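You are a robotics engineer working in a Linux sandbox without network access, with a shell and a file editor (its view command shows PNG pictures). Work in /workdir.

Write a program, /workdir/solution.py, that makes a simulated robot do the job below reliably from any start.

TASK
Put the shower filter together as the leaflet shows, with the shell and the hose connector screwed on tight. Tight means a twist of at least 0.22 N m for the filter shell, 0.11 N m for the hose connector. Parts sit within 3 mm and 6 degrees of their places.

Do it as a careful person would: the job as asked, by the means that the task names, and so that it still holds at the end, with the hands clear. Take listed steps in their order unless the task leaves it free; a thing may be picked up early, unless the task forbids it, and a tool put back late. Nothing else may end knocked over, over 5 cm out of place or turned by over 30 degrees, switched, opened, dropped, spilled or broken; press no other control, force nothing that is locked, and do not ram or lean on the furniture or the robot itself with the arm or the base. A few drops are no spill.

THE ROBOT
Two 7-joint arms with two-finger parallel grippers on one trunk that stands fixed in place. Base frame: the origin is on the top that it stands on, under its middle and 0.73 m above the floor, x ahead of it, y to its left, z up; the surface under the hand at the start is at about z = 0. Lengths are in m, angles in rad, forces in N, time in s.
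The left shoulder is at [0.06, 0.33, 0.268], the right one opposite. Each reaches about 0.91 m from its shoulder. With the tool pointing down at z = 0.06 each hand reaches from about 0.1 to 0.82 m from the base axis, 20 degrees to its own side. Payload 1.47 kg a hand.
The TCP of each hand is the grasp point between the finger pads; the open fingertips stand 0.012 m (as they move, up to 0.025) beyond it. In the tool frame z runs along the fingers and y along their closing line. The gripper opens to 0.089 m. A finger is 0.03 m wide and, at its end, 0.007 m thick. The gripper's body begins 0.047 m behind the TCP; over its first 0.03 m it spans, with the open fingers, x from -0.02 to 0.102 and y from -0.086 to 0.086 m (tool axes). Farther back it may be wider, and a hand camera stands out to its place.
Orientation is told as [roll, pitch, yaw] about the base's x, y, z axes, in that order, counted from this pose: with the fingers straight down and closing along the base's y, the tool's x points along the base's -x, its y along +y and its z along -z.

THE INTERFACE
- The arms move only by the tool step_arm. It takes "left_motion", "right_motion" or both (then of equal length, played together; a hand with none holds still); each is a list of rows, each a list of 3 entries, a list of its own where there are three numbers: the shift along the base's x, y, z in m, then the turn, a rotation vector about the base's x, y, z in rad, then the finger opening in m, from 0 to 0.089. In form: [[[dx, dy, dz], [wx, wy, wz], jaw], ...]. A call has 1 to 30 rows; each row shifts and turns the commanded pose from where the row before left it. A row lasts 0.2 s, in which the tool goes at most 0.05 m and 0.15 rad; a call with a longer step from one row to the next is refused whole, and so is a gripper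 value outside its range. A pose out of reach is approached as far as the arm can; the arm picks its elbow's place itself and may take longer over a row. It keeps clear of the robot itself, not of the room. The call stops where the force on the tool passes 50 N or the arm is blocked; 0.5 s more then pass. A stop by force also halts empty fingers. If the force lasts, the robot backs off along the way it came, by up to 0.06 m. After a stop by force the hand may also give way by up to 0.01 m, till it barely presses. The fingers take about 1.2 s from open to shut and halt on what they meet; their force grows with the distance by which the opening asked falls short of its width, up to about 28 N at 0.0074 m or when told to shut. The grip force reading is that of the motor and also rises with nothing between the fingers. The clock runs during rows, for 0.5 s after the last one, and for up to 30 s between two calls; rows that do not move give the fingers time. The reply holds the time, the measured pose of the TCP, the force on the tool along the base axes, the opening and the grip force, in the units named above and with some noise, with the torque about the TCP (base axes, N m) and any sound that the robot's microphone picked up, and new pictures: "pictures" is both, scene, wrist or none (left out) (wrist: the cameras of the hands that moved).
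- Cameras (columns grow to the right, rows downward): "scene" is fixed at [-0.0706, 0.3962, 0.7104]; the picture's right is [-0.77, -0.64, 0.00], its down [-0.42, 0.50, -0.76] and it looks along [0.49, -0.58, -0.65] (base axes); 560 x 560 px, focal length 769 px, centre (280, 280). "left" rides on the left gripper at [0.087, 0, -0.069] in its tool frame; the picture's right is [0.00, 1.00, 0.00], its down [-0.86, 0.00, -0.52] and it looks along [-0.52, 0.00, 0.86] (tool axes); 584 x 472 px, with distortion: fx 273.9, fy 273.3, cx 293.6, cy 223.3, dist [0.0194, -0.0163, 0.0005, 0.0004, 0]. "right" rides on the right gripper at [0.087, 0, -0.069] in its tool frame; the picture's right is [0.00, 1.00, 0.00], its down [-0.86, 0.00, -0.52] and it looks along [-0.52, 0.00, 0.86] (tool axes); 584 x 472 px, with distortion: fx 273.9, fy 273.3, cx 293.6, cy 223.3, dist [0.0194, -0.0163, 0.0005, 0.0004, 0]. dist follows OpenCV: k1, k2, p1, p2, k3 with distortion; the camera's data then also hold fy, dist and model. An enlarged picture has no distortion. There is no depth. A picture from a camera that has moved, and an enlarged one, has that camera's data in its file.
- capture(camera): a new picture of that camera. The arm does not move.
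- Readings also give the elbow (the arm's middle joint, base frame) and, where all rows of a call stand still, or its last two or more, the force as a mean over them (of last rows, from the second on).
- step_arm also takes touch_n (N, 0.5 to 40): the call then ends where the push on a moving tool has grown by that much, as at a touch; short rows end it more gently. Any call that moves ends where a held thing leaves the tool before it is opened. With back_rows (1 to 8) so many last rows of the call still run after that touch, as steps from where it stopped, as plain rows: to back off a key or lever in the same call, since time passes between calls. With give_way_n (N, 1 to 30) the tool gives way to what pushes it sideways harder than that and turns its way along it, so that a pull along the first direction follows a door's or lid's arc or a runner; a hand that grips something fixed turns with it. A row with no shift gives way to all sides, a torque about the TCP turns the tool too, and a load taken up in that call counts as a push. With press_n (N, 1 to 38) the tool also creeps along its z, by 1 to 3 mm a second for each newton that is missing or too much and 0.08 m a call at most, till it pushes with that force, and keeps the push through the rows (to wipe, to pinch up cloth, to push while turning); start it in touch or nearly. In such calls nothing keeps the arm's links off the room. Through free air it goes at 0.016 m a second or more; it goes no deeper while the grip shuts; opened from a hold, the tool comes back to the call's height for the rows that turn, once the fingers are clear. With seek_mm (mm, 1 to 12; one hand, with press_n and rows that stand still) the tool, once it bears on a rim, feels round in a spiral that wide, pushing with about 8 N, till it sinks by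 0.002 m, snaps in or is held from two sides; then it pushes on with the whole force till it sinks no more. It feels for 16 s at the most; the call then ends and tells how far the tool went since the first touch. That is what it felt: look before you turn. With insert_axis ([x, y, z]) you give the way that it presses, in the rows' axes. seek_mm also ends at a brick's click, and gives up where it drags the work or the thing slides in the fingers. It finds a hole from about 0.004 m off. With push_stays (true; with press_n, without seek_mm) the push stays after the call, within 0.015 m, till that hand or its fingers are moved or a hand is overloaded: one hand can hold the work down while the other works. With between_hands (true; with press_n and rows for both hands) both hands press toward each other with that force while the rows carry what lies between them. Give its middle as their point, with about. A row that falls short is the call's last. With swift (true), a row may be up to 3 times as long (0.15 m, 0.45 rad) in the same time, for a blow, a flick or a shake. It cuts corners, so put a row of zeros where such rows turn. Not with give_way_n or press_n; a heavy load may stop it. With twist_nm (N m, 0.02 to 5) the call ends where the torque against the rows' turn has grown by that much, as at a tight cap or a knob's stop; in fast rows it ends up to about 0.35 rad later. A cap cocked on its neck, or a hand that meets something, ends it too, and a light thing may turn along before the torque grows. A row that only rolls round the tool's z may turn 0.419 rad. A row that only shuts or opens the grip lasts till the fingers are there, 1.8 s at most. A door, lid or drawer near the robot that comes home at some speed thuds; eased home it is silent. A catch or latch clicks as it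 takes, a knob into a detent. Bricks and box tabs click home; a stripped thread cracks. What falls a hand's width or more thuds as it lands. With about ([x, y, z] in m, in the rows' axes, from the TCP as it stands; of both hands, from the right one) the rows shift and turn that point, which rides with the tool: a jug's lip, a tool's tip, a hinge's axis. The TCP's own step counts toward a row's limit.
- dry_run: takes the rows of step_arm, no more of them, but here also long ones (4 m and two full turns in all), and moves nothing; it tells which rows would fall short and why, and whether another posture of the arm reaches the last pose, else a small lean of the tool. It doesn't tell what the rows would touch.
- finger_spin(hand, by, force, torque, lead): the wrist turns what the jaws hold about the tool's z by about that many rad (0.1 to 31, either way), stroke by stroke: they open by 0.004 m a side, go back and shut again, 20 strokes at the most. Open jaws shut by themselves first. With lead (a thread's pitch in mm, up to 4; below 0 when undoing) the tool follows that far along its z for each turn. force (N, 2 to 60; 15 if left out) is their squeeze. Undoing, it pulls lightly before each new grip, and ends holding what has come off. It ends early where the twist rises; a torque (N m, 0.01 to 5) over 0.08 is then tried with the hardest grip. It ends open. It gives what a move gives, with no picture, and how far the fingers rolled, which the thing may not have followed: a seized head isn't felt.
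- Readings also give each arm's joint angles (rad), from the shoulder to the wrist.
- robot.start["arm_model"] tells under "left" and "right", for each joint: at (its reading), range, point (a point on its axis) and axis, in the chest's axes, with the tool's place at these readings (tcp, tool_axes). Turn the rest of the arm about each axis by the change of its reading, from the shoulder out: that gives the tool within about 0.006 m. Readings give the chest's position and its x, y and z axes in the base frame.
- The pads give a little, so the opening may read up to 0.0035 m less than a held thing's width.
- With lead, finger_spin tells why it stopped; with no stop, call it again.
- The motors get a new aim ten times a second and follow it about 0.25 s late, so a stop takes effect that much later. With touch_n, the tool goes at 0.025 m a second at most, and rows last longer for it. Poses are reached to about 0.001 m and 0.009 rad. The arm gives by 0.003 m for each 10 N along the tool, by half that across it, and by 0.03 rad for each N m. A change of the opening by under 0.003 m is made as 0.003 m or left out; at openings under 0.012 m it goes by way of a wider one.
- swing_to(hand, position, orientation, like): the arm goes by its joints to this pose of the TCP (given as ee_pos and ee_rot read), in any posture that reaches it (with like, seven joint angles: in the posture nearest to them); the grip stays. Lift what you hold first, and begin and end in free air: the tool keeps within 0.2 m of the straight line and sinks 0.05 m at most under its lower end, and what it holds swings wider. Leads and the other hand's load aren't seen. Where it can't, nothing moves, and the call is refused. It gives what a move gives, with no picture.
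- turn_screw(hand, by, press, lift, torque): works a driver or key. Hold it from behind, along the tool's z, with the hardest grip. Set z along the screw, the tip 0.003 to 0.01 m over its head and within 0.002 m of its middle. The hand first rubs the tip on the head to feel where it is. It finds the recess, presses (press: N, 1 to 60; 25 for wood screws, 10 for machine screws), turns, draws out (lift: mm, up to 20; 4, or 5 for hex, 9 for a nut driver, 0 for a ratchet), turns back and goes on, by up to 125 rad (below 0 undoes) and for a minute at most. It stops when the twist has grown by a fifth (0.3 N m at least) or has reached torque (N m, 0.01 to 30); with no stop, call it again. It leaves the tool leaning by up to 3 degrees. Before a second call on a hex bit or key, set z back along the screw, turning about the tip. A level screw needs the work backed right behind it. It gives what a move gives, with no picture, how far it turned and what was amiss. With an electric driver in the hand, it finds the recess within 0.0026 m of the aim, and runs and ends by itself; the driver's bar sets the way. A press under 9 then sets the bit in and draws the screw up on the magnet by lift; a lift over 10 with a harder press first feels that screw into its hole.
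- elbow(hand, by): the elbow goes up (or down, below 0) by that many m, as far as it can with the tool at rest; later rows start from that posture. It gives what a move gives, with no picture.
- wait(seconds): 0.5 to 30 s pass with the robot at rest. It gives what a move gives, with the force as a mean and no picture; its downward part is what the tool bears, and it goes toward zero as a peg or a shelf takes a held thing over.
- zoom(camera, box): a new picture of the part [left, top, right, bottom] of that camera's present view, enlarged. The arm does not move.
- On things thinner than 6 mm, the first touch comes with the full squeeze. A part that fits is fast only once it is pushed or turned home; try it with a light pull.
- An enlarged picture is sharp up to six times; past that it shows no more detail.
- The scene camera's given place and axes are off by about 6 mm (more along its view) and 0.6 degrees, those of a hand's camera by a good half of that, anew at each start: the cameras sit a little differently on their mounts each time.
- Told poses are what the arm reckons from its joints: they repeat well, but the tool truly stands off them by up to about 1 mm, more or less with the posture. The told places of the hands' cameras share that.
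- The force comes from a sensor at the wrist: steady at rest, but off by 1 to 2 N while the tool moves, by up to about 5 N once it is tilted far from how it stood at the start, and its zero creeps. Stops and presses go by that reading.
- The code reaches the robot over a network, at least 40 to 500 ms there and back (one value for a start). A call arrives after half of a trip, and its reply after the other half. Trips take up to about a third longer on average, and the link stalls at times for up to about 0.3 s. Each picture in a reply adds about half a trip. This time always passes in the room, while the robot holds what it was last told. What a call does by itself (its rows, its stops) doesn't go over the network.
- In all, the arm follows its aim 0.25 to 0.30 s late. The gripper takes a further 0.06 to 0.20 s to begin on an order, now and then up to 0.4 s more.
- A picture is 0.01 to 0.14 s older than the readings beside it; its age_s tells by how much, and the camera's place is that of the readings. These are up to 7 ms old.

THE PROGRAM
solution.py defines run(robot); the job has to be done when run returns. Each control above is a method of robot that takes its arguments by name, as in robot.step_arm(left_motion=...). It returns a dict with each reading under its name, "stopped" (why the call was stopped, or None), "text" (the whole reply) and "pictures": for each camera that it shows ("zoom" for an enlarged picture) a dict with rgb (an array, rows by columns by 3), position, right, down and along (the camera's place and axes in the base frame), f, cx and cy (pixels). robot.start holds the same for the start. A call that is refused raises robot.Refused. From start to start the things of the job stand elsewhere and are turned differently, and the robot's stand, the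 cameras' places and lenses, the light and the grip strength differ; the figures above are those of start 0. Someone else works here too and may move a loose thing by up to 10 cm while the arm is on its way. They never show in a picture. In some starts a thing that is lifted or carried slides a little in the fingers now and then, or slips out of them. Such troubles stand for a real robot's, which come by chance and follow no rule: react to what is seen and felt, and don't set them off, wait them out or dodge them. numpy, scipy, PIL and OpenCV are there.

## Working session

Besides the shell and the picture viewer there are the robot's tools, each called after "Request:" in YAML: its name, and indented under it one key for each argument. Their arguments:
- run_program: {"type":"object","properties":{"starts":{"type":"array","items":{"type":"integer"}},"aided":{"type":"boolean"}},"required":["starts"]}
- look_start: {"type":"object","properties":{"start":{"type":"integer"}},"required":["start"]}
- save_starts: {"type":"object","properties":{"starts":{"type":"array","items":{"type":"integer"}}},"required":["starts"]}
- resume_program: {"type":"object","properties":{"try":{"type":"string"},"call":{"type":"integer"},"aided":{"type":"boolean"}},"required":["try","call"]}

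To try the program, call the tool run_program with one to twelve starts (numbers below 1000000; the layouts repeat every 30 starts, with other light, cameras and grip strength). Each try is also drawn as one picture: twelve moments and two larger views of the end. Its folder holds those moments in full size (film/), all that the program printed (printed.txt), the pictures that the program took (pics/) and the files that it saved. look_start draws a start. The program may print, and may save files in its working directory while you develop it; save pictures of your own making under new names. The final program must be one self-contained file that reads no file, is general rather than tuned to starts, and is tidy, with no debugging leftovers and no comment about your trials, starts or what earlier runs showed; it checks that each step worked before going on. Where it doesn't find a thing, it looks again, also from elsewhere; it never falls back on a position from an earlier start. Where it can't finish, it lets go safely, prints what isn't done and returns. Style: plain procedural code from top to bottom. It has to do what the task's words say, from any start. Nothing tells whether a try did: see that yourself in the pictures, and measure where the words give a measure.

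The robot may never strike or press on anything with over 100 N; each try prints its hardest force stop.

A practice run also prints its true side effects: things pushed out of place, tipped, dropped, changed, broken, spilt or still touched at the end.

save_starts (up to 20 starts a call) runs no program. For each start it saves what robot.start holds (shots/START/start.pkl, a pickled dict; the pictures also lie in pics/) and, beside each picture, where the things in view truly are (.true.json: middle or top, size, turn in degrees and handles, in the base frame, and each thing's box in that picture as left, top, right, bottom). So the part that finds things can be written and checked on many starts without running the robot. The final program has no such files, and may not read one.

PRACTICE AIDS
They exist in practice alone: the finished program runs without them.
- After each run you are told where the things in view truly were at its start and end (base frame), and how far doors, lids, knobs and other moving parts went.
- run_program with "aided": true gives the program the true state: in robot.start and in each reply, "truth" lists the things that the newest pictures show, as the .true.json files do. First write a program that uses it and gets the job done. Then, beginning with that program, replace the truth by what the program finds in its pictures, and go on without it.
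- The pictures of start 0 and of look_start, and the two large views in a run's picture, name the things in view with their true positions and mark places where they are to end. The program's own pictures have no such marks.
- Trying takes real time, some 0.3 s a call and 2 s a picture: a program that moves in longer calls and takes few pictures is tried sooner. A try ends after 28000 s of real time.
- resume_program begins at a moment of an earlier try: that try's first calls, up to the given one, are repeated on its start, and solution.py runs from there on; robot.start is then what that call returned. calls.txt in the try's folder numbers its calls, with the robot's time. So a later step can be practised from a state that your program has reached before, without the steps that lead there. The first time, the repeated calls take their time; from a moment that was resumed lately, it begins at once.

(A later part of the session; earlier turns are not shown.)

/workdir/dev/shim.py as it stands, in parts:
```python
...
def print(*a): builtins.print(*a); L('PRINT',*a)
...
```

```bash
cd /workdir && cat > /tmp/c2.py <<'EOF'
import pickle,numpy as np,cv2
np.set_printoptions(precision=2,suppress=True,linewidth=170)
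rows=[r for r in pickle.load(open('/tmp/cast.pkl','rb')) if 'teal' in r]
for keys in (['cup_white','shel_white'],['conn_steel'],['cart_green'],['teal'],['wood']):
    X=np.vstack([np.column_stack([r[k],np.tile(np.median(r['teal'],0)[:2]-[-0.36,-0.01],(len(r[k]),1))]) for r in rows for k in keys if k in r])
    print(keys)
    for a,b in zip([3,4,4.5,4.8,5.0,5.2,5.3,5.4,5.5],[4,4.5,4.8,5.0,5.2,5.3,5.4,5.5,5.7]):
        x=X[(X[:,2]>a)&(X[:,2]<=b)]
        if len(x)>200:
            print('  ',a,b,len(x),'slope',np.array([np.polyfit(x[:,3+i],x[:,i],1)[0] for i in (0,1)]),'median',np.median(x[:,:2],0),'iqr',np.subtract(*np.percentile(x[:,:2],[75,25],axis=0)))
c=sorted((round(float(np.linalg.norm(np.median(r['teal'],0)[:2]-[-0.36,-0.01])),2),r['s'],r['h'],np.median(r['teal'],0).round(2).tolist()) for r in rows if r['h']=='right')
print([(a,b,np.round(d,2).tolist()) for a,b,_,d in c[::-1][:14]])
c=sorted(c,key=lambda x:x[3][2]); print([(b,round(d[2],2)) for a,b,_,d in c[:5]+c[-5:]])
EOF
python /tmp/c2.py
```

```text
['cup_white', 'shel_white']
   3 4 1054 slope [1.37 1.17] median [ 0.04 -0.09] iqr [0.06 0.07]
   4 4.5 5914 slope [1.03 1.06] median [ 0.01 -0.07] iqr [0.09 0.07]
   4.5 4.8 11452 slope [0.93 1.01] median [ 0.   -0.06] iqr [0.08 0.07]
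   4.8 5.0 13508 slope [0.9 1. ] median [-0.   -0.06] iqr [0.08 0.07]
   5.0 5.2 17464 slope [0.94 0.99] median [ 0.   -0.05] iqr [0.07 0.07]
   5.2 5.3 10555 slope [0.76 0.79] median [ 0.   -0.04] iqr [0.06 0.06]
   5.3 5.4 13979 slope [0.69 0.64] median [ 0.   -0.03] iqr [0.05 0.05]
   5.4 5.5 21189 slope [0.59 0.52] median [ 0.01 -0.03] iqr [0.05 0.04]
   5.5 5.7 39022 slope [0.35 0.34] median [ 0.   -0.01] iqr [0.02 0.03]
['conn_steel']
   3 4 420 slope [1.18 1.14] median [ 0.01 -0.02] iqr [0.07 0.09]
   4 4.5 2183 slope [1.3  1.07] median [-0.01 -0.02] iqr [0.22 0.08]
   4.5 4.8 3396 slope [0.82 0.98] median [-0.04 -0.04] iqr [0.18 0.09]
   4.8 5.0 3070 slope [0.81 0.97] median [-0.01 -0.05] iqr [0.09 0.08]
   5.0 5.2 2772 slope [0.7  0.78] median [ 0.   -0.05] iqr [0.07 0.06]
   5.2 5.3 1017 slope [0.76 0.7 ] median [ 0.   -0.05] iqr [0.06 0.05]
   5.3 5.4 678 slope [0.61 0.62] median [ 0.   -0.04] iqr [0.05 0.05]
   5.4 5.5 330 slope [0.44 0.37] median [ 0.01 -0.03] iqr [0.05 0.05]
['cart_green']
   3 4 296 slope [1.57 1.05] median [-0.3  -0.19] iqr [0.19 0.12]
   4 4.5 1311 slope [1.03 0.95] median [-0.4  -0.23] iqr [0.14 0.13]
   4.5 4.8 1325 slope [1.24 1.36] median [-0.37 -0.26] iqr [0.18 0.2 ]
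   4.8 5.0 2102 slope [1.26 0.86] median [-0.49 -0.34] iqr [0.18 0.11]
   5.0 5.2 6400 slope [0.92 0.93] median [-0.51 -0.33] iqr [0.14 0.1 ]
   5.2 5.3 5036 slope [0.92 0.89] median [-0.48 -0.29] iqr [0.13 0.08]
   5.3 5.4 6864 slope [1.02 0.82] median [-0.46 -0.27] iqr [0.13 0.07]
   5.4 5.5 5334 slope [0.95 0.76] median [-0.39 -0.23] iqr [0.14 0.08]
   5.5 5.7 1288 slope [1.11 0.77] median [-0.35 -0.18] iqr [0.11 0.06]
['teal']
   3 4 969 slope [1.91 1.12] median [-0.28 -0.06] iqr [0.44 0.1 ]
   4 4.5 7105 slope [0.85 1.01] median [-0.36 -0.03] iqr [0.08 0.08]
   4.5 4.8 28247 slope [1.05 1.02] median [-0.37 -0.01] iqr [0.06 0.07]
   4.8 5.0 50372 slope [1.   1.02] median [-0.36 -0.01] iqr [0.06 0.06]
   5.0 5.2 49531 slope [0.98 0.98] median [-0.35 -0.01] iqr [0.06 0.06]
   5.2 5.3 10106 slope [1.03 0.93] median [-0.35 -0.01] iqr [0.07 0.05]
   5.3 5.4 1882 slope [1.44 1.16] median [-0.35  0.  ] iqr [0.07 0.04]
   5.4 5.5 296 slope [1.89 1.07] median [-0.05 -0.01] iqr [0.37 0.06]
['wood']
   4 4.5 202 slope [0.78 1.22] median [ 0.34 -0.43] iqr [0.06 0.1 ]
   4.5 4.8 1345 slope [0.89 0.93] median [ 0.31 -0.4 ] iqr [0.06 0.08]
   4.8 5.0 5046 slope [0.75 0.9 ] median [ 0.29 -0.4 ] iqr [0.05 0.07]
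   5.0 5.2 14883 slope [0.61 0.93] median [ 0.24 -0.38] iqr [0.05 0.07]
   5.2 5.3 11796 slope [0.56 0.91] median [ 0.2  -0.34] iqr [0.05 0.08]
   5.3 5.4 9915 slope [0.51 0.86] median [ 0.16 -0.29] iqr [0.04 0.08]
   5.4 5.5 4958 slope [0.47 0.79] median [ 0.13 -0.24] iqr [0.03 0.08]
   5.5 5.7 1958 slope [0.55 0.66] median [ 0.05 -0.18] iqr [0.09 0.09]
[(0.13, 46, [-0.44, 0.1, 4.89]), (0.12, 177, [-0.45, 0.07, 4.94]), (0.12, 170, [-0.29, -0.1, 4.94]), (0.12, 168, [-0.47, 0.05, 4.96]), (0.11, 156, [-0.44, 0.07, 5.02]), (0.11, 137, [-0.42, 0.08, 4.75]), (0.11, 121, [-0.27, -0.07, 4.99]), (0.11, 11, [-0.45, 0.06, 4.96]), (0.1, 13, [-0.3, -0.09, 4.94]), (0.1, 4, [-0.27, -0.06, 5.12]), (0.09, 139, [-0.29, -0.08, 4.78]), (0.09, 134, [-0.4, 0.07, 4.82]), (0.09, 7, [-0.45, 0.03, 5.14]), (0.09, 1, [-0.29, -0.07, 4.86])]
[(132, 4.49), (175, 4.54), (157, 4.69), (109, 4.72), (24, 4.73), (9, 5.16), (149, 5.2), (6, 5.22), (124, 5.24), (29, 5.28)]
```

```bash
cd /workdir && wc -l src/*.py && cat src/a_head.py src/b_vision.py
```

```text
  208 src/a_head.py
  125 src/b_vision.py
  203 src/c_arm.py
  101 src/d_move.py
  345 src/e_find.py
  520 src/f_steps.py
 1502 total
"""Assemble the shower filter: cup, strainer, cartridge, sealing ring, shell, hose connector."""
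import contextlib
import itertools
from types import SimpleNamespace

import cv2
import numpy as np
from scipy import ndimage
from scipy.spatial.distance import cdist
from scipy.spatial.transform import Rotation

UP = np.array([0.0, 0.0, 1.0])
SIDE = {"left": 1, "right": -1}
OTHER = {"left": "right", "right": "left"}
TOOL_DOWN = np.diag([-1.0, 1.0, -1.0])
CAMERA_PLACE = np.array([0.087, 0, -0.069, 0])
CAMERA_TILT = np.array([[0.856, 0, 0.517, 0], [0, 1, 0, 0], [-0.517, 0, 0.856, 0], [0, 0, 0, 1]])
MAST = np.array([[[-0.12, -0.03, 0.08], [0.077, 0.03, 0.11]], [[-0.057, -0.057, 0], [0.057, 0.057, 0.09]],
                 [[-0.15, -0.03, 0], [0.025, 0.03, 1.2]]])
OPEN = 0.089
GIVE = 0.00038
STATIONS = [(0.41, 0.2, 0.42, 0.0), (0.34, 0.17, 0.36, 0.5), (0.42, 0.38, 0.38, 0.0), (0.33, 0.22, 0.4, -2.6)]
BOARD_HALF = np.array([0.14, 0.25])
BOARD_TOP = 0.01
RAILS = np.array([-0.055, -0.125, 0.0]), np.array([0.04, 0.022, 0.017])
LEAFLET = np.array([0.193, 0.42, 0.265])

# Every part is a body of revolution. Its half section is a list of corners in mm:
# (radius, height, whether the corner shows as an edge, colour of the face up to the next corner).
# A pose is (middle of the foot, unit axis).
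SECTIONS = {
    "cup": [(0, 0, 0, ""), (21.5, 0, 0, ""), (21.5, 13, 1, "white"), (29.8, 20.2, 1, "white"),
            (29.8, 25.6, 1, "blue"), (29.8, 37.4, 1, "white"), (29.8, 39.8, 1, "white"), (26.2, 39.8, 0, "white"),
            (26.2, 55.8, 1, "white"), (23.4, 55.8, 1, "white"), (23.4, 24, 0, "white"), (0, 24, 0, "")],
    "strainer": [(0, 0, 0, "blue"), (22.85, 0.4, 1, "blue"), (22.85, 7.4, 1, "blue"), (21, 8.2, 1, "white"),
                 (11.5, 8.3, 1, "blue"), (5.9, 8.3, 0, "blue"), (6, 48.8, 1, "blue"), (0, 50, 0, "")],
    "cartridge": [(6.6, 0.4, 1, "green"), (22.3, 0.4, 1, "green"), (22.3, 5.6, 1, "cream"), (22.3, 52.3, 1, "green"),
                  (22.3, 57.2, 1, "green"), (6.6, 57.2, 1, "")],
    "ring": [(26.6, 0.3, 1, "red"), (29.8, 0.3, 1, "red"), (29.8, 5.8, 1, "red"), (26.6, 5.8, 1, "red")],
    "shell": [(0, 52, 0, "white"), (26.5, 45, 0, "white"), (26.5, 0, 1, "white"), (29.8, 0, 1, "white"),
              (29.8, 47.5, 1, "white"), (10.1, 59.3, 1, ""), (10.1, 68.8, 1, ""), (0, 68.8, 0, "")],
    "connector": [(0, 14, 0, ""), (10.8, 14, 0, "steel"), (10.8, 0, 1, ""), (14.7, 0, 1, "steel"),
                  (14.7, 14.5, 1, "steel"), (10, 21.2, 1, ""), (8.6, 21.2, 0, "steel"), (8.6, 34, 1, "steel"),
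                  (5, 35, 1, "steel"), (0, 35, 0, "")],
}
ORDER = ["strainer", "cartridge", "ring", "shell", "connector"]
SYMMETRIC = ["cartridge", "ring"]
STAGES = ["cup"] + [f"cup with {name}" for name in ORDER]
SEAT = {"cup": 0.0, "strainer": 0.024, "cartridge": 0.032, "ring": 0.04, "shell": 0.046, "connector": 0.1025}
ENTERED = {"strainer": 0.052, "cartridge": 0.052, "ring": 0.1, "shell": 0.06, "connector": 0.112}
LOWERED = {"strainer": 0.02, "cartridge": 0.028, "ring": 0.0905, "shell": 0.051, "connector": 0.103}

TIGHT = {"shell": 0.22, "connector": 0.11}
TWIST = {"shell": 0.38, "connector": 0.22}
STIFFNESS = 7.0
LONG_STROKE, SHORT_STROKE = 4.2, 0.4
HOLD_BEARINGS = [-1.7, -1.57, -1.85, -1.35]
SITE = np.array([[0.2, -0.2], [0.33, 0.06]])
HOVER = 0.07
MOST_SETBACKS = 6

# Height, radius, main colour and its height, tilt when lying, and the grasp: width, height, depth behind the fingertips.
SIZES = {
    "cup": (0.056, 0.03, "white", 0.036, 1.6, 0.059, 0.034, 0.011),
    "strainer": (0.05, 0.023, "blue", 0.015, 1.95, 0.012, 0.042, 0.008),
    "cartridge": (0.058, 0.0225, "green", 0.05, 1.57, 0.044, 0.042, 0.011),
    "ring": (0.006, 0.03, "red", 0.003, 1.57, 0.035, 0.0026, 0.0),
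    "shell": (0.069, 0.03, "white", 0.036, 1.57, 0.059, 0.036, 0.012),
    "connector": (0.035, 0.015, "steel", 0.017, 1.9, 0.03, 0.01, 0.007),
    "cup with strainer": (0.074, 0.03, "white", 0.036, 1.6, 0.059, 0.034, 0.011),
    "cup with cartridge": (0.09, 0.03, "green", 0.087, 1.65, 0.059, 0.036, 0.008),
    "cup with ring": (0.09, 0.03, "green", 0.087, 1.6, 0.059, 0.036, 0.008),
    "cup with shell": (0.115, 0.03, "white", 0.075, 1.57, 0.059, 0.08, 0.012),
    "cup with connector": (0.1375, 0.03, "white", 0.075, 1.57, 0.059, 0.089, 0.009),
}
HEIGHT, RADIUS, MAIN_COLOUR, COLOUR_HEIGHT, LYING_TILT, WIDTH, GRASP_HEIGHT, GRASP_DEPTH = (
    dict(zip(SIZES, column)) for column in zip(*SIZES.values()))

# Doubts about a pose: sideways, up (for a camera, along its view) and in its turn.
FREE, RESTING, LEVEL, MOUNT = (0.004, 0.003, 0.15), (0.004, 0.0005, 0.15), (0.004, 1e-6, 1e-6), (0.003, 0.006, 0.006)
SEEN, CLEAR = 0.25, 0.42
FIELDS = {}

# Each colour is a stretch in the plane (log red/green, log blue/green): its two ends and its width.
COLOURS = {
    "blue": ((-0.22, 0.2), (-0.74, 0.55), 0.08), "teal": ((-0.28, -0.03), (-0.5, 0.0), 0.06),
    "green": ((-0.29, -0.22), (-0.63, -0.39), 0.07), "white": ((-0.03, -0.01), (0.03, -0.07), 0.055),
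    "wood": ((0.12, -0.23), (0.4, -0.52), 0.055), "yellow": ((0.04, -0.52), (0.22, -1.2), 0.06),
    "red": ((0.5, -0.12), (1.3, -0.27), 0.12), "cream": ((-0.04, -0.12), (0.15, -0.3), 0.07),
    "steel": ((-0.08, -0.03), (0.03, -0.07), 0.07),
}


class Setback(Exception):
    """A step did not work and has to be tried anew."""


# ---------------------------------------------------------------- geometry

def unit(v):
    return np.asarray(v, float) / (np.linalg.norm(v, axis=-1, keepdims=True) + 1e-12)


def turn(vector):
    return cv2.Rodrigues(np.array(vector, float))[0]


def turn_vector(rot):
    return Rotation.from_matrix(rot).as_rotvec()


def frame(z, x):
    """Axes (as columns) with this z and an x as near as can be to the given one."""
    z = unit(z)
    x = np.asarray(x, float) + [1e-7, 2e-7, 0]
    x = unit(x - z * (x @ z))
    return np.stack([x, np.cross(z, x), z], 1)


def direction(bearing, tilt=np.pi / 2):
    return np.array([np.cos(bearing) * np.sin(tilt), np.sin(bearing) * np.sin(tilt), np.cos(tilt)])


def angle(a, b):
    return float(np.arccos(np.clip(np.dot(a, b), -1, 1)))


def middle(name, pose):
    return pose[0] + pose[1] * HEIGHT[name] / 2


def sections(name):
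    """The half sections (corners in m, edge flags, colours) of a part or of the cup with the parts fitted so far."""
    seats = {name: 0} if name in SECTIONS else {part: SEAT[part] for part in ["cup"] + ORDER[:STAGES.index(name)]}
    columns = [(seat, *zip(*SECTIONS[part])) for part, seat in seats.items()]
    return [(np.column_stack([r, z]) / 1000 + [0, seat], np.array(edge, bool), tint) for seat, r, z, edge, tint in columns]


def part_distance(name, pose, points):
    """Signed distance of points from a part's surface."""
    if name not in FIELDS:
        solid = np.zeros((1400, 800), np.uint8)
        for (corners, _, _), side in itertools.product(sections(name), (1, -1)):
            cv2.fillPoly(solid, [np.round(corners * [side, 1] * 8000 + [400, 120]).astype(np.int32)], 1)
        FIELDS[name] = (ndimage.distance_transform_edt(1 - solid) - ndimage.distance_transform_edt(solid)) / 8000
    offset = points - pose[0]
    z = offset @ pose[1]
    r = np.sqrt(np.maximum(np.einsum("...i,...i", offset, offset) - z * z, 0))
    zc, rc = np.clip(z, -0.014, 0.159), np.minimum(r, 0.049)
    near = FIELDS[name][(zc * 8000 + 120.5).astype(int), (rc * 8000 + 400.5).astype(int)]
    far = np.hypot(np.maximum(r - RADIUS[name], 0), z - np.clip(z, 0, HEIGHT[name]))
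    return np.where(far > 0.01, np.maximum(near, far), near)


def circles(corners, spacing):
    """Points about `spacing` apart on circles (radius, height), their tangents and their circle's index."""
    counts = np.maximum(4, (2 * np.pi * corners[:, 0] / spacing).astype(int))
    index = np.repeat(np.arange(len(corners)), counts)
    phi = np.concatenate([np.arange(n) * 2 * np.pi / n for n in counts])
    r, z = corners[index].T
    return np.stack([r * np.cos(phi), r * np.sin(phi), z], 1), np.stack([-np.sin(phi), np.cos(phi), 0 * z], 1), index


def surface(name, pose, spacing):
    """Points spread over a part's faces, with the colour and the outward normal of each."""
    rings, colours, slopes = [], [], []
    for corners, _, tints in sections(name):
        for a, b, tint in zip(corners, np.roll(corners, -1, 0), tints):
            n = max(1, round(np.linalg.norm(b - a) / spacing))
            rings += [a + (b - a) * (i + 0.5) / n for i in range(n)]
            colours += [tint] * n
            slopes += [unit(b - a)] * n
    points, tangents, index = circles(np.array(rings), spacing)
    dr, dz = np.array(slopes)[index].T[..., None]
    axes = frame(pose[1], [1, 0, 0])
    return pose[0] + points @ axes.T, np.array(colours)[index], (np.cross(tangents, UP) * dz - UP * dr) @ axes.T


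def outline(name, pose, eye, spacing):
    """Points and tangents of a part's edges and of its silhouette as seen from `eye`."""
    axes = frame(pose[1], eye - pose[0])
    ex, _, ez = (eye - pose[0]) @ axes
    lines = []
    for corners, edges, _ in sections(name):
        lines.append(circles(corners[edges], spacing)[:2])
        for a, b in zip(corners, np.roll(corners, -1, 0)):
            dr, dz = b - a
            cos = (dz * a[0] + dr * (ez - a[1])) / (dz * ex + 1e-12)
            if dz > 0.002 and abs(cos) < 1 and a[0] > 0:
                n = max(1, round(np.hypot(dr, dz) / spacing))
                r, z = (a + np.outer((np.arange(n) + 0.5) / n, b - a)).T
                for sin in np.sqrt(1 - cos * cos) * np.array([1, -1]):
                    lines.append((np.stack([r * cos, r * sin, z], 1), np.tile(unit([dr * cos, dr * sin, dz]), (n, 1))))
    points, tangents = (np.concatenate(column) for column in zip(*lines))
    return pose[0] + points @ axes.T, tangents @ axes.T


def rest_height(name, axis):
    """How high a part's middle is over a level top that it rests on."""
    r, z = np.vstack([section[0] for section in sections(name)]).T
    return -((z - HEIGHT[name] / 2) * axis[2] - r * np.hypot(*axis[:2])).min()


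def fingertip(jaw):
    """How far the fingertips stand beyond the TCP at this opening."""
    return float(np.interp(jaw, [0, 0.02, 0.044, 0.054, 0.07, 0.089], [0.0248, 0.025, 0.0232, 0.0218, 0.0185, 0.012]))


# ---------------------------------------------------------------- pictures

def make_view(picture, tool, jaw, mount):
    """A picture with its camera; `mount` (shift, turn) is the hand's running camera correction."""
    rgb = picture["rgb"].astype(np.float32)
    return {"log": np.log(rgb + 20), "size": np.array(rgb.shape[1::-1]), "f": picture["f"],
            "centre": np.array([picture["cx"], picture["cy"]]) - 0.5, "place": np.array(picture["position"]),
            "axes": frame(picture["along"], picture["right"]), "tool": tool, "jaw": jaw, "mount": mount}


def camera(view):
    return view["place"] + view["axes"] @ view["mount"][:3], view["axes"] @ turn(view["mount"][3:])


def project(view, points):
    eye, axes = camera(view)
    local = (points - eye) @ axes
    return view["centre"] + view["f"] * local[..., :2] / np.maximum(local[..., 2:], 1e-3)


def scale_at(view, point):
    """Pixels per metre at a point."""
    eye, axes = camera(view)
    return view["f"] / max((point - eye) @ axes[:, 2], 0.03)


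def in_picture(view, points, border=3):
    pixels = project(view, points)
    return np.all((pixels > border) & (pixels < view["size"] - 1 - border), axis=-1)


def sample(image, pixels):
    return cv2.remap(image, pixels.astype(np.float32), None, cv2.INTER_LINEAR, borderMode=cv2.BORDER_REPLICATE)


def visible(view, points, bodies):
    """Which points are in the picture and hidden neither by the fingers nor by `bodies` (name: pose)."""
    rays = unit(camera(view)[0] - points)
    seen = in_picture(view, points)
    for name, pose in bodies.items():
        nearest = np.einsum("ij,ij->i", middle(name, pose) - points, rays)
        miss = np.linalg.norm(points + rays * nearest[:, None] - middle(name, pose), axis=1)
        size = np.hypot(RADIUS[name], HEIGHT[name] / 2)
        test = seen & (miss < size) & (nearest > -size)
        steps = np.maximum(nearest[test] - size, 0)[:, None] + np.arange(0.001, 2 * size, 0.0013)
        along = points[test, None] + steps[..., None] * rays[test, None]
        seen[test] = part_distance(name, pose, along).min(axis=1, initial=1) > -0.0003
    position, rot = view["tool"]
    start, way = (points - position) @ rot, rays @ rot + 1e-9
    half, tip = view["jaw"] / 2, fingertip(view["jaw"])
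    for box in ([[-0.0165, half - 0.0005, -0.02], [0.0165, half + 0.009, tip + 0.001]],
                [[-0.0165, half, -0.02], [0.0165, half + 0.015, tip - 0.008]],
                [[-0.02, half - 0.01, -0.06], [0.02, half + 0.03, tip - 0.04]]):
        for side in (1, -1):
            cuts = (np.array(box)[:, None] * [1, side, 1] - start) / way
            seen &= np.maximum(cuts.min(0).max(1), 0) > cuts.max(0).min(1)
    return seen


def seen_edges(name, pose, view, others, spacing):
    """The visible edge points of a part, their pixels and their normals in the picture."""
    points, tangents = outline(name, pose, camera(view)[0], spacing)
    seen = visible(view, points, {**others, name: pose})
    points, tangents = points[seen], tangents[seen]
    pixels = project(view, points)
    return points, pixels, unit(project(view, points + tangents * 1e-4) - pixels)[:, ::-1] * [1, -1]


def gradients(view):
    if "gradients" not in view:
        smooth = cv2.GaussianBlur(view["log"], (0, 0), 1.0)
        view["gradients"] = cv2.Sobel(smooth, -1, 1, 0) / 8, cv2.Sobel(smooth, -1, 0, 1) / 8
    return view["gradients"]


def edge_strength(gx, gy, nx, ny, half):
    """0 to 1: how clear an edge with normal (nx, ny) these colour gradients make."""
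    across = ((gx * nx + gy * ny) ** 2).sum(-1)
    return across / (across + half ** 2) * (across / ((gx * gx + gy * gy).sum(-1) + 1e-9)) ** 3


def match_edges(name, pose, view, others, reach):
    """For each edge point: the point, the way in which it is measured, its miss (m) and its clearness."""
    points, pixels, normals = seen_edges(name, pose, view, others, 0.0018)
    if not len(points):
        return points, points, np.zeros(0), np.zeros(0)
    eye, axes = camera(view)
    local = (points - eye) @ axes
    way = np.column_stack([normals, -(normals * local[:, :2]).sum(1) / local[:, 2]]) * view["f"] / local[:, 2:]
    span = max(reach * scale_at(view, points.mean(0)), 1.2)
    steps = np.arange(-round(8 * span), round(8 * span) + 1) / 4
    gx, gy = (sample(g, pixels[:, None] + steps[:, None] * normals[:, None]) for g in gradients(view))
    nx, ny = normals[:, 0, None, None], normals[:, 1, None, None]
    strength = edge_strength(gx, gy, nx, ny, 0.06)
    steep = ((gx * nx + gy * ny) ** 2).sum(-1)
    steep = ndimage.gaussian_filter1d(steep, 2, axis=1, mode="nearest")
    peak = np.pad((steep[:, 1:-1] >= steep[:, :-2]) & (steep[:, 1:-1] >= steep[:, 2:]), ((0, 0), (1, 1)))
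    best = np.argmax(peak * strength * steep ** 0.15 * np.exp(-0.5 * (steps / span) ** 2), axis=1)
    gain = np.linalg.norm(way, axis=1)
    return points, way @ axes.T / gain[:, None], steps[best] / gain, (peak * strength)[np.arange(len(best)), best]


def fit(name, pose, views, others, loose=FREE, mount=None, reaches=(0.002, 0.0015, 0.001, 0.0007, 0.0005, 0.0005)):
    """Pull a pose onto the pictures' edges; `loose` is its doubt (sideways, up, tilt). Corrects a given `mount` too."""
    spread = np.repeat([loose, (1e-8, 1e-8, 1e-8) if mount is None else MOUNT], [2, 1, 3], axis=1).ravel()
    moved = np.r_[np.zeros(6), np.zeros(6) if mount is None else mount]
    for reach in reaches:
        centre = middle(name, pose)
        system, pull = np.diag(spread ** -2.0), -moved / spread ** 2
        for view in views:
            points, way, miss, clear = match_edges(name, pose, view, others, reach)
            eye, axes = camera(view)
            rows = np.hstack([way, np.cross(points - centre, way), -way @ axes, -np.cross(points - eye, way) @ axes])
            weight = clear / (1 + (miss / reach) ** 2) / (0.001 + 1.5 / scale_at(view, centre)) ** 2
            system += rows.T @ (rows * weight[:, None])
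            pull += rows.T @ (weight * miss)
        change = np.linalg.solve(system, pull)
        moved += change
        axis = turn(change[3:6]) @ pose[1]
        pose = centre + change[:3] - axis * HEIGHT[name] / 2, axis
        if mount is not None:
            mount += change[6:]
    return pose
```

```bash
cd /workdir && cat src/e_find.py
```

```text
# ---------------------------------------------------------------- finding things

def likeness(view, colour):
    """0 to 1 for each pixel: how much it is of this colour."""
    if colour not in view:
        smooth = cv2.GaussianBlur(view["log"], (0, 0), 0.8)
        a, b, width = (np.array(value, np.float32) for value in COLOURS[colour])
        offset = smooth[..., [0, 2]] - smooth[..., 1:2] - a
        offset -= np.clip(offset @ (b - a) / ((b - a) @ (b - a)), 0, 1)[..., None] * (b - a)
        view[colour] = 1 / (1 + ((offset ** 2).sum(-1) / (1.7 * width) ** 2) ** 2)
    return view[colour]


def edge_maps(view, slack):
    """Edge clearness for eight directions, spread by `slack` pixels."""
    if ("edges", 0) not in view:
        gx, gy = gradients(view)
        view["edges", 0] = np.array([edge_strength(gx, gy, np.float32(np.cos(a)), np.float32(np.sin(a)), 0.05)
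                                     for a in np.arange(8) * np.pi / 8])
    if ("edges", slack) not in view:
        disc = cv2.getStructuringElement(cv2.MORPH_ELLIPSE, (2 * slack + 1,) * 2)
        view["edges", slack] = np.array([cv2.dilate(cv2.blur(m, (3, 3)), disc) for m in view["edges", 0]])
    return view["edges", slack]


def rate(name, pose, views, others, shifts=np.zeros((1, 3)), slack=0.0):
    """0 to 1 for each shift of a pose: how well the part's edges and colours agree with the pictures."""
    points, colours, outward = surface(name, pose, 0.004)
    colours[(colours == "steel") & (outward[:, 2] < 0.45)] = ""  # these faces mirror the table
    centre, sums = middle(name, pose), {}
    for view in views:
        if not in_picture(view, centre, -20):
            continue
        moved = (project(view, centre + shifts) - project(view, centre))[:, None] + 0.5
        _, pixels, normals = seen_edges(name, pose, view, others, 0.003)
        u, v = np.clip(pixels + moved, 0, view["size"] - 1).astype(int).transpose(2, 0, 1)
        ways = np.round(np.arctan2(normals[:, 1], normals[:, 0]) * 8 / np.pi).astype(int) % 8
        sums.setdefault("edge", []).append(edge_maps(view, round(slack * scale_at(view, centre)))[ways, v, u])
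        seen = ((unit(camera(view)[0] - points) * outward).sum(1) > 0.3) & (colours != "")
        seen[seen] = visible(view, points[seen], {**others, name: pose})
        for colour in set(colours[seen]):
            pixels = project(view, points[seen & (colours == colour)])
            u, v = np.clip(pixels + moved, 0, view["size"] - 1).astype(int).transpose(2, 0, 1)
            sums.setdefault(colour, []).append(likeness(view, colour)[v, u])
    if len(sums) < 2:
        return np.zeros(len(shifts))
    edges, tints = np.hstack(sums.pop("edge")), [np.hstack(values) for values in sums.values()]
    weights = [min(tint.shape[1], 30) for tint in tints]
    tint = np.exp(np.average([np.log(tint.mean(1) + 0.01) for tint in tints], 0, weights))
    likely = 0.6 if pose[1][2] < -0.6 and name not in SYMMETRIC else 1.0
    return edges.sum(1) / (edges.shape[1] + 8) * tint * likely


def support(job, points):
    """The height of the table, the board or its rails under points."""
    at, axes, half = job.boxes["rails"]
    return np.where(np.all((abs((points - at) @ axes) < half * 0.8)[..., :2], axis=-1), half[2], ground(job, points))


def resting_poses(job, name, spot):
    """The ways in which a part may rest with its middle over a spot."""
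    symmetric = name in SYMMETRIC
    axes = [UP] + [direction(a, 0.35) for a in np.arange(6) * np.pi / 3] + ([] if symmetric else [-UP])
    axes += [direction(a, LYING_TILT[name]) for a in np.arange(10 if symmetric else 20) * np.pi / 10]
    axes += [direction(a, 2.6) for a in np.arange(8) * np.pi / 4] if name == "shell" else []
    spot = np.array([spot[0], spot[1], support(job, spot)])
    return [(spot + UP * rest_height(name, axis) - axis * HEIGHT[name] / 2, axis) for axis in axes]


def search(name, poses, views, others, reach, loose=FREE):
    """The best rating and pose to be had from these poses, shifted by up to `reach`; the first wins a near tie."""
    grid = np.arange(-round(reach / 0.003), round(reach / 0.003) + 1) * 0.003
    shifts = np.array(list(itertools.product(grid, grid, [0])))
    ratings = np.array([rate(name, pose, views, others, shifts, 0.0018) for pose in poses])
    fits = [(0.0, 0.0, poses[0])]
    for i in {0, *np.argsort(-ratings.max(1))[:4]}:
        if ratings[i].max() > max(0.6 * ratings.max(), 0.03):
            pose = poses[i][0] + shifts[ratings[i].argmax()], poses[i][1]
            near = [view for view in views if in_picture(view, middle(name, pose), -20)]
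            pose = fit(name, pose, near, others, loose)
            rating = rate(name, pose, near, others)[0]
            fits.append((rating * (1.1 if i == 0 else 1.0), rating, pose))
    return max(fits, key=lambda entry: entry[0])[1:]


def plan_view(views, points, colour, hidden=None):
    """How much a grid of points is of a colour, as a mean over the pictures that show them."""
    total, count = np.zeros(points.shape[:2], np.float32), np.full(points.shape[:2], 1e-3, np.float32)
    for view in views:
        seen = visible(view, points.reshape(-1, 3), {}).reshape(total.shape)
        image = likeness(view, colour).copy()
        for body in hidden or []:
            hull = cv2.convexHull(np.clip(project(view, body), -2e4, 2e4).astype(np.int32))
            cv2.fillConvexPoly(image, hull, 0)
            cv2.polylines(image, [hull], True, 0, 7)
        total += seen * sample(image, project(view, points))
        count += seen
    return total / count


def table_grid(height):
    x, y = np.mgrid[0.06:0.66:0.003, -0.72:0.72:0.003]
    return np.stack([x, y, np.full_like(x, height)], -1)


def patch(views, colour, height):
    """Middle, axes and half size of the largest patch of a colour; its y axis runs along its length."""
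    points = table_grid(height)
    labels, count = ndimage.label(ndimage.binary_opening(plan_view(views, points, colour) > 0.4, iterations=2))
    if not count:
        return None
    largest = labels == 1 + np.bincount(labels.ravel())[1:].argmax()
    centre, size, degrees = cv2.minAreaRect(points[largest][:, :2].astype(np.float32))
    yaw = (np.radians(degrees + 90 * (size[0] > size[1])) + np.pi / 2) % np.pi - np.pi / 2
    return np.array([*centre, 0]), turn(UP * yaw), np.array([min(size) / 2, max(size) / 2, height])


def find_leaflet(views):
    """The middle of the leaflet's foot and its axes: where a white strip of its width begins."""
    points = table_grid(0.0)
    white, best = plan_view(views, points, "white"), (-1.0, None)
    pivot = np.array(white.shape[::-1]) / 2
    for degrees in range(-25, 26):
        warp = cv2.getRotationMatrix2D(pivot, degrees, 1)
        strips = cv2.blur(cv2.warpAffine(white, warp, white.shape[::-1]), (round(LEAFLET[1] / 0.003), 5))
        rise = strips[5:] - strips[:-5]
        row, column = np.unravel_index(rise.argmax(), rise.shape)
        j, i = cv2.invertAffineTransform(warp) @ [column, row + 2.5, 1]
        place = points[0, 0] + 0.003 * np.array([i, j, 0]), turn(-UP * np.radians(degrees))
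        best = max(best, (rise.max(), place), key=lambda entry: entry[0])
    return best[1] if best[0] > 0.25 else None


def find_furniture(job, views):
    board, cloth, leaflet = patch(views, "teal", BOARD_TOP), patch(views, "yellow", 0.015), find_leaflet(views)
    if board is None or leaflet is None or abs(board[2][:2] - BOARD_HALF).max() > 0.025:
        return False
    job.board, job.leaflet = board[:2], leaflet
    job.boxes["rails"] = board[0] + board[1] @ RAILS[0], board[1], RAILS[1]
    if cloth is not None and cloth[2][1] > 0.03:
        job.boxes["cloth"] = cloth[0], cloth[1], cloth[2] + [0.005, 0.005, 0.035]
    return True


def vacant(job, points):
    """Which points are clear of the leaflet and of the robot's mast and feet."""
    feet = [np.linalg.norm((points - arm.point[0])[..., :2], axis=-1) - 0.085 for arm in job.arm.values()]
    return np.minimum.reduce([box_distance(points, *MAST[1]), leaflet_distance(job, points) + 0.01, *feet]) > 0.015


def likely_spots(job, name, views, others):
    """Where the part's main colour shows, other than on things that are accounted for."""
    points = table_grid(0.007 + COLOUR_HEIGHT[name])
    wedge = LEAFLET * [[x, y, z] for x, z in ((0, 0), (0.78, 1), (1, 0)) for y in (-0.51, 0.51)]
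    hidden = [job.leaflet[0] + wedge @ job.leaflet[1].T] + [surface(*body, 0.008)[0] for body in others.items()]
    heat = cv2.GaussianBlur(plan_view(views, points, MAIN_COLOUR[name], hidden), (0, 0), RADIUS[name] * 0.75 / 0.003)
    wood = ndimage.binary_opening(plan_view(views, points, "wood") > 0.4, iterations=3) | (ground(job, points) > 0)
    table = cv2.fillConvexPoly(np.zeros(wood.shape, np.uint8), cv2.convexHull(cv2.findNonZero(np.uint8(wood))), 1)
    free = ndimage.binary_erosion(table, iterations=5) & vacant(job, points)
    peaks = free & (heat == ndimage.maximum_filter(heat, 11)) & (heat > 0.02)
    return points[peaks][np.argsort(-heat[peaks])[:6]]


def best_views(views, point):
    """For each camera, the picture that has a point best in view; the nearest comes first."""
    ranked = sorted(views, key=lambda view: np.linalg.norm(camera(view)[0] - point) - in_picture(view, point, 45))
    return ranked[:1] + [view for view in ranked if view["mount"] is not ranked[0]["mount"] and in_picture(view, point, 45)][:1]


def credit(job, name, rating, pose, view):
    """What a rated pose is worth: 0 if it cannot be believed, more if upright or unmoved, less if tried in vain."""
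    centre = middle(name, pose)
    rating *= in_picture(view, surface(name, pose, 0.008)[0]).mean() * vacant(job, centre)
    unmoved = name in job.parts and np.linalg.norm(middle(name, job.parts[name]) - centre) < 0.025
    misses = sum(other == name and np.linalg.norm(place - centre) < 0.025 for other, place in job.missed)
    return rating * (rating > SEEN) * (1 + 0.3 * unmoved) * (1 + 0.3 * (angle(pose[1], UP) < 0.1)) * 0.7 ** misses


def guesses_on_table(job, name, views, others):
    """Credit, pose and name for each place on the table where a part may be; a doubtful one gets a second opinion."""
    for spot in likely_spots(job, name, views, others):
        for view in best_views(views, spot):
            poses = [along_ray(view, (spot - axis * COLOUR_HEIGHT[name], axis), foot[2])
                     for foot, axis in resting_poses(job, name, spot)]
            rating, pose = search(name, poses, [view], others, 0.027, RESTING)
            low = support(job, middle(name, pose)) + rest_height(name, pose[1]) - pose[1][2] * HEIGHT[name] / 2
            pose = along_ray(view, pose, low)
            yield credit(job, name, rating, pose, view), pose, name
            if rating < 0.6 * SEEN or (rating > CLEAR and angle(pose[1], UP) < 0.1):
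                break


def apart(a, b):
    """Whether two parts, each given as name and pose, have room beside each other."""
    return np.hypot(*(middle(*a) - middle(*b))[:2]) > min(0.8 * (RADIUS[a[0]] + RADIUS[b[0]]), 0.036)


def find_parts(job, views, guesses):
    """The likeliest pose of each part, from earlier guesses and those of these pictures; a place goes to one part only."""
    cup, loose, found, worths = STAGES[job.stage], ORDER[job.stage:], {}, {}
    for group in (STAGES[job.stage:job.stage + 2] + ["cartridge", "shell"], ["ring", "strainer", "connector"]):
        names = [name for name in group if name in STAGES + loose]
        guesses += [guess for name in names for guess in guesses_on_table(job, name, views, found)]
        for worth, pose, name in sorted(guesses, key=lambda guess: -guess[0]):
            part = cup if name in STAGES else name
            if name in names and part not in found and worth > 0 and all(apart((name, pose), b) for b in found.items()):
                found[part], worths[part] = pose, worth
    if loose and cup in found:
        name, foot = loose[0], found[cup][0]
        others = {other: pose for other, pose in found.items() if other != name}
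        for view in best_views(views, foot):
            rating, pose = search(name, poses_on_cup(name, foot), [view], others, 0.009, RESTING)
            guesses.append((credit(job, name, rating, pose, view), pose, "on the cup"))
        worth, pose, _ = max((guess for guess in guesses if guess[2] == "on the cup"), key=lambda guess: guess[0])
        if worth > worths.get(name, 0):
            found[name] = pose
    return found


def along_ray(view, pose, height):
    """A pose slid along the line of sight till its foot is at this height."""
    ray = pose[0] - camera(view)[0]
    return pose[0] + ray * (height - pose[0][2]) / ray[2], pose[1]


def poses_on_cup(name, foot):
    """The ways in which a part may sit on the cup: home, too high or cocked."""
    axes = [UP] + [direction(a, 0.27) for a in np.arange(8) * np.pi / 4]
    return [(foot + UP * (SEAT[name] + HEIGHT[name] / 2 + high) - axis * HEIGHT[name] / 2, axis)
            for high in (0, 0.009, 0.02, 0.032, 0.048) for axis in (axes if high else [UP])]


def survey(job):
    """Look over the table with both hands, from other places if need be, and find all that is not yet fitted."""
    wanted, found, guesses = [STAGES[job.stage]] + ORDER[job.stage:], {}, []
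    for x, y, z, bearing in STATIONS + job.setbacks % 3 * np.array([-0.015, 0.025, -0.015, 0.1]):
        hands = sorted(SIDE, key=lambda hand: SIDE[hand] * tool_of(job, hand)[0][1])
        hands = [hand for hand in hands if travel(job, hand, [tool_down([x, SIDE[hand] * y, z], SIDE[hand] * bearing)])]
        views = []
        for hand in hands:
            grip(job, hand, OPEN)
            views += [zoom(job, hand, box) for box in ([0, 0, 330, 280], [254, 0, 584, 280])]
        if not views or not (job.boxes or find_furniture(job, views)):
            continue
        found = find_parts(job, views, guesses)
        job.parts.update(found)
        if len(found) == len(wanted):
            break
    job.parts = found
    for name in wanted[:2]:
        if name not in found:
            raise Setback(f"the {name} is not to be seen")


def besides(job, name):
    """All other parts, held or not."""
    held = {job.held[hand][0]: carried(job, hand) for hand in SIDE if job.held[hand]}
    return {other: pose for other, pose in {**job.parts, **held}.items() if other != name}


def stands(pose):
    return angle(pose[1], UP) < 0.06 and pose[0][2] < 0.022


def on_cup(job, name):
    foot, axis = job.parts.get(STAGES[job.stage], (UP, -UP))
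    near = np.hypot(*(middle(name, job.parts[name]) - foot)[:2]) < 0.015
    return near and angle(axis, UP) < 0.4 and [name] == ORDER[job.stage:][:1]


def refine(job, name, poses, views, reach):
    """Rating and pose of a part near known poses; a standing part is put level on what it stands on."""
    rating, pose = search(name, poses, views, besides(job, name), reach)
    if name in SYMMETRIC and pose[1][2] < 0:
        pose = pose[0] + pose[1] * HEIGHT[name], -pose[1]
    if stands(pose):
        tops = support(job, pose[0] + 0.008 * np.array([direction(a) for a in np.arange(6)]))
        pose = along_ray(views[0], (pose[0], UP), tops[abs(tops - pose[0][2]).argmin()])
        pose = fit(name, pose, views, besides(job, name), LEVEL)[0], UP
    return rating, pose


def examine(job, hand, name):
    """Measure a part from where the hand is, with a second look from beside if it does not stand plainly."""
    centre = middle(name, job.parts[name])
    views = [look(job, hand, centre, 0.07)]
    fitted = on_cup(job, name)
    poses = poses_on_cup(name, cup_of(job)[0]) if fitted else resting_poses(job, name, centre)
    rating, pose = refine(job, name, [poses[0], job.parts[name]], views, 0.015)
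    if rating < CLEAR or not stands(pose):
        here = job.aim[hand]
        asides = [shifted(here, here[1][:, 1] * side + UP * 0.02) for side in (0.06, -0.06)]
        aside = max(asides, key=lambda tool: hand_clearance(job, tool, job.jaw[hand]))
        if hand_clearance(job, aside, job.jaw[hand]) > 0.01 and not job.held[hand]:
            move(job, hand, aside)
            views.append(look(job, hand, centre, 0.07))
            move(job, hand, here)
        rating, pose = refine(job, name, [pose] + poses, views, 0.009 if fitted else 0.027)
    if rating < SEEN:
        raise Setback(f"the {name} is not where it was seen")
    job.parts[name] = pose


def examine_neighbours(job, hand, name):
    near = [other for other, pose in besides(job, name).items() if np.linalg.norm(pose[0] - job.parts[name][0]) < 0.14]
    views = [zoom(job, hand, [60, 0, 524, 380])] if near else []
    for other in near:
        rating, pose = refine(job, other, [job.parts[other]], views, 0.015)
        if rating > CLEAR and stands(pose):
            job.parts[other] = pose


def calibrate(job, hand):
    """Find how a hand's camera sits on its mount, from looks at one standing part from all round."""
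    def fitness(name):
        foot, axis = job.parts[name]
        doubts = [angle(axis, UP) > 0.15, abs(board_margin(job, foot)) < 0.02, foot[2] > 0.025]
        return sum(doubts) + (name in ("ring", "connector")) / 2 + np.linalg.norm(foot - [0.27, SIDE[hand] * 0.1, 0])

    name = min(job.parts, key=fitness)
    foot, views, poses = job.parts[name][0], [], []
    park(job, OTHER[hand])
    for bearing, ahead, aside, high in ((-1.3, 0, 0, 0.24), (-0.4, 0.04, 0.06, 0.15), (0.6, -0.03, -0.05, 0.16),
                                        (1.6, 0.03, 0, 0.14), (2.7, 0, 0.04, 0.2), (2.9, 0, -0.04, 0.14)):
        tool = tool_down(foot + UP * high, -SIDE[hand] * bearing)
        if travel(job, hand, [shifted(tool, tool[1] @ [ahead, aside, 0])]):
            view = look(job, hand, middle(name, job.parts[name]), 0.06)
            rating, pose = refine(job, name, [(foot, UP), job.parts[name]], [view], 0.018)
            if rating < SEEN:
                raise Setback(f"the {name} is not where it was seen")
            views.append(view)
            poses.append(pose)
    if len(views) < 3:
        raise Setback(f"the {hand} hand cannot look round the {name}")
    pose = np.mean([pose[0] for pose in poses], 0), unit(np.mean([pose[1] for pose in poses], 0))
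    if angle(pose[1], UP) < 0.08:
        pose = np.array([*pose[0][:2], support(job, pose[0])]), UP
    reaches = 0.004, 0.004, 0.003, 0.002, 0.0015, 0.001, 0.0007, 0.0005, 0.0005
    pose = fit(name, pose, views, besides(job, name), LEVEL if stands(pose) else FREE, job.mount[hand], reaches)
    if min(rate(name, pose, [view], besides(job, name), slack=0.0007)[0] for view in views) < SEEN:
        job.mount[hand][:] = 0
        raise Setback(f"the looks at the {name} do not agree")
    job.parts[name] = pose
```

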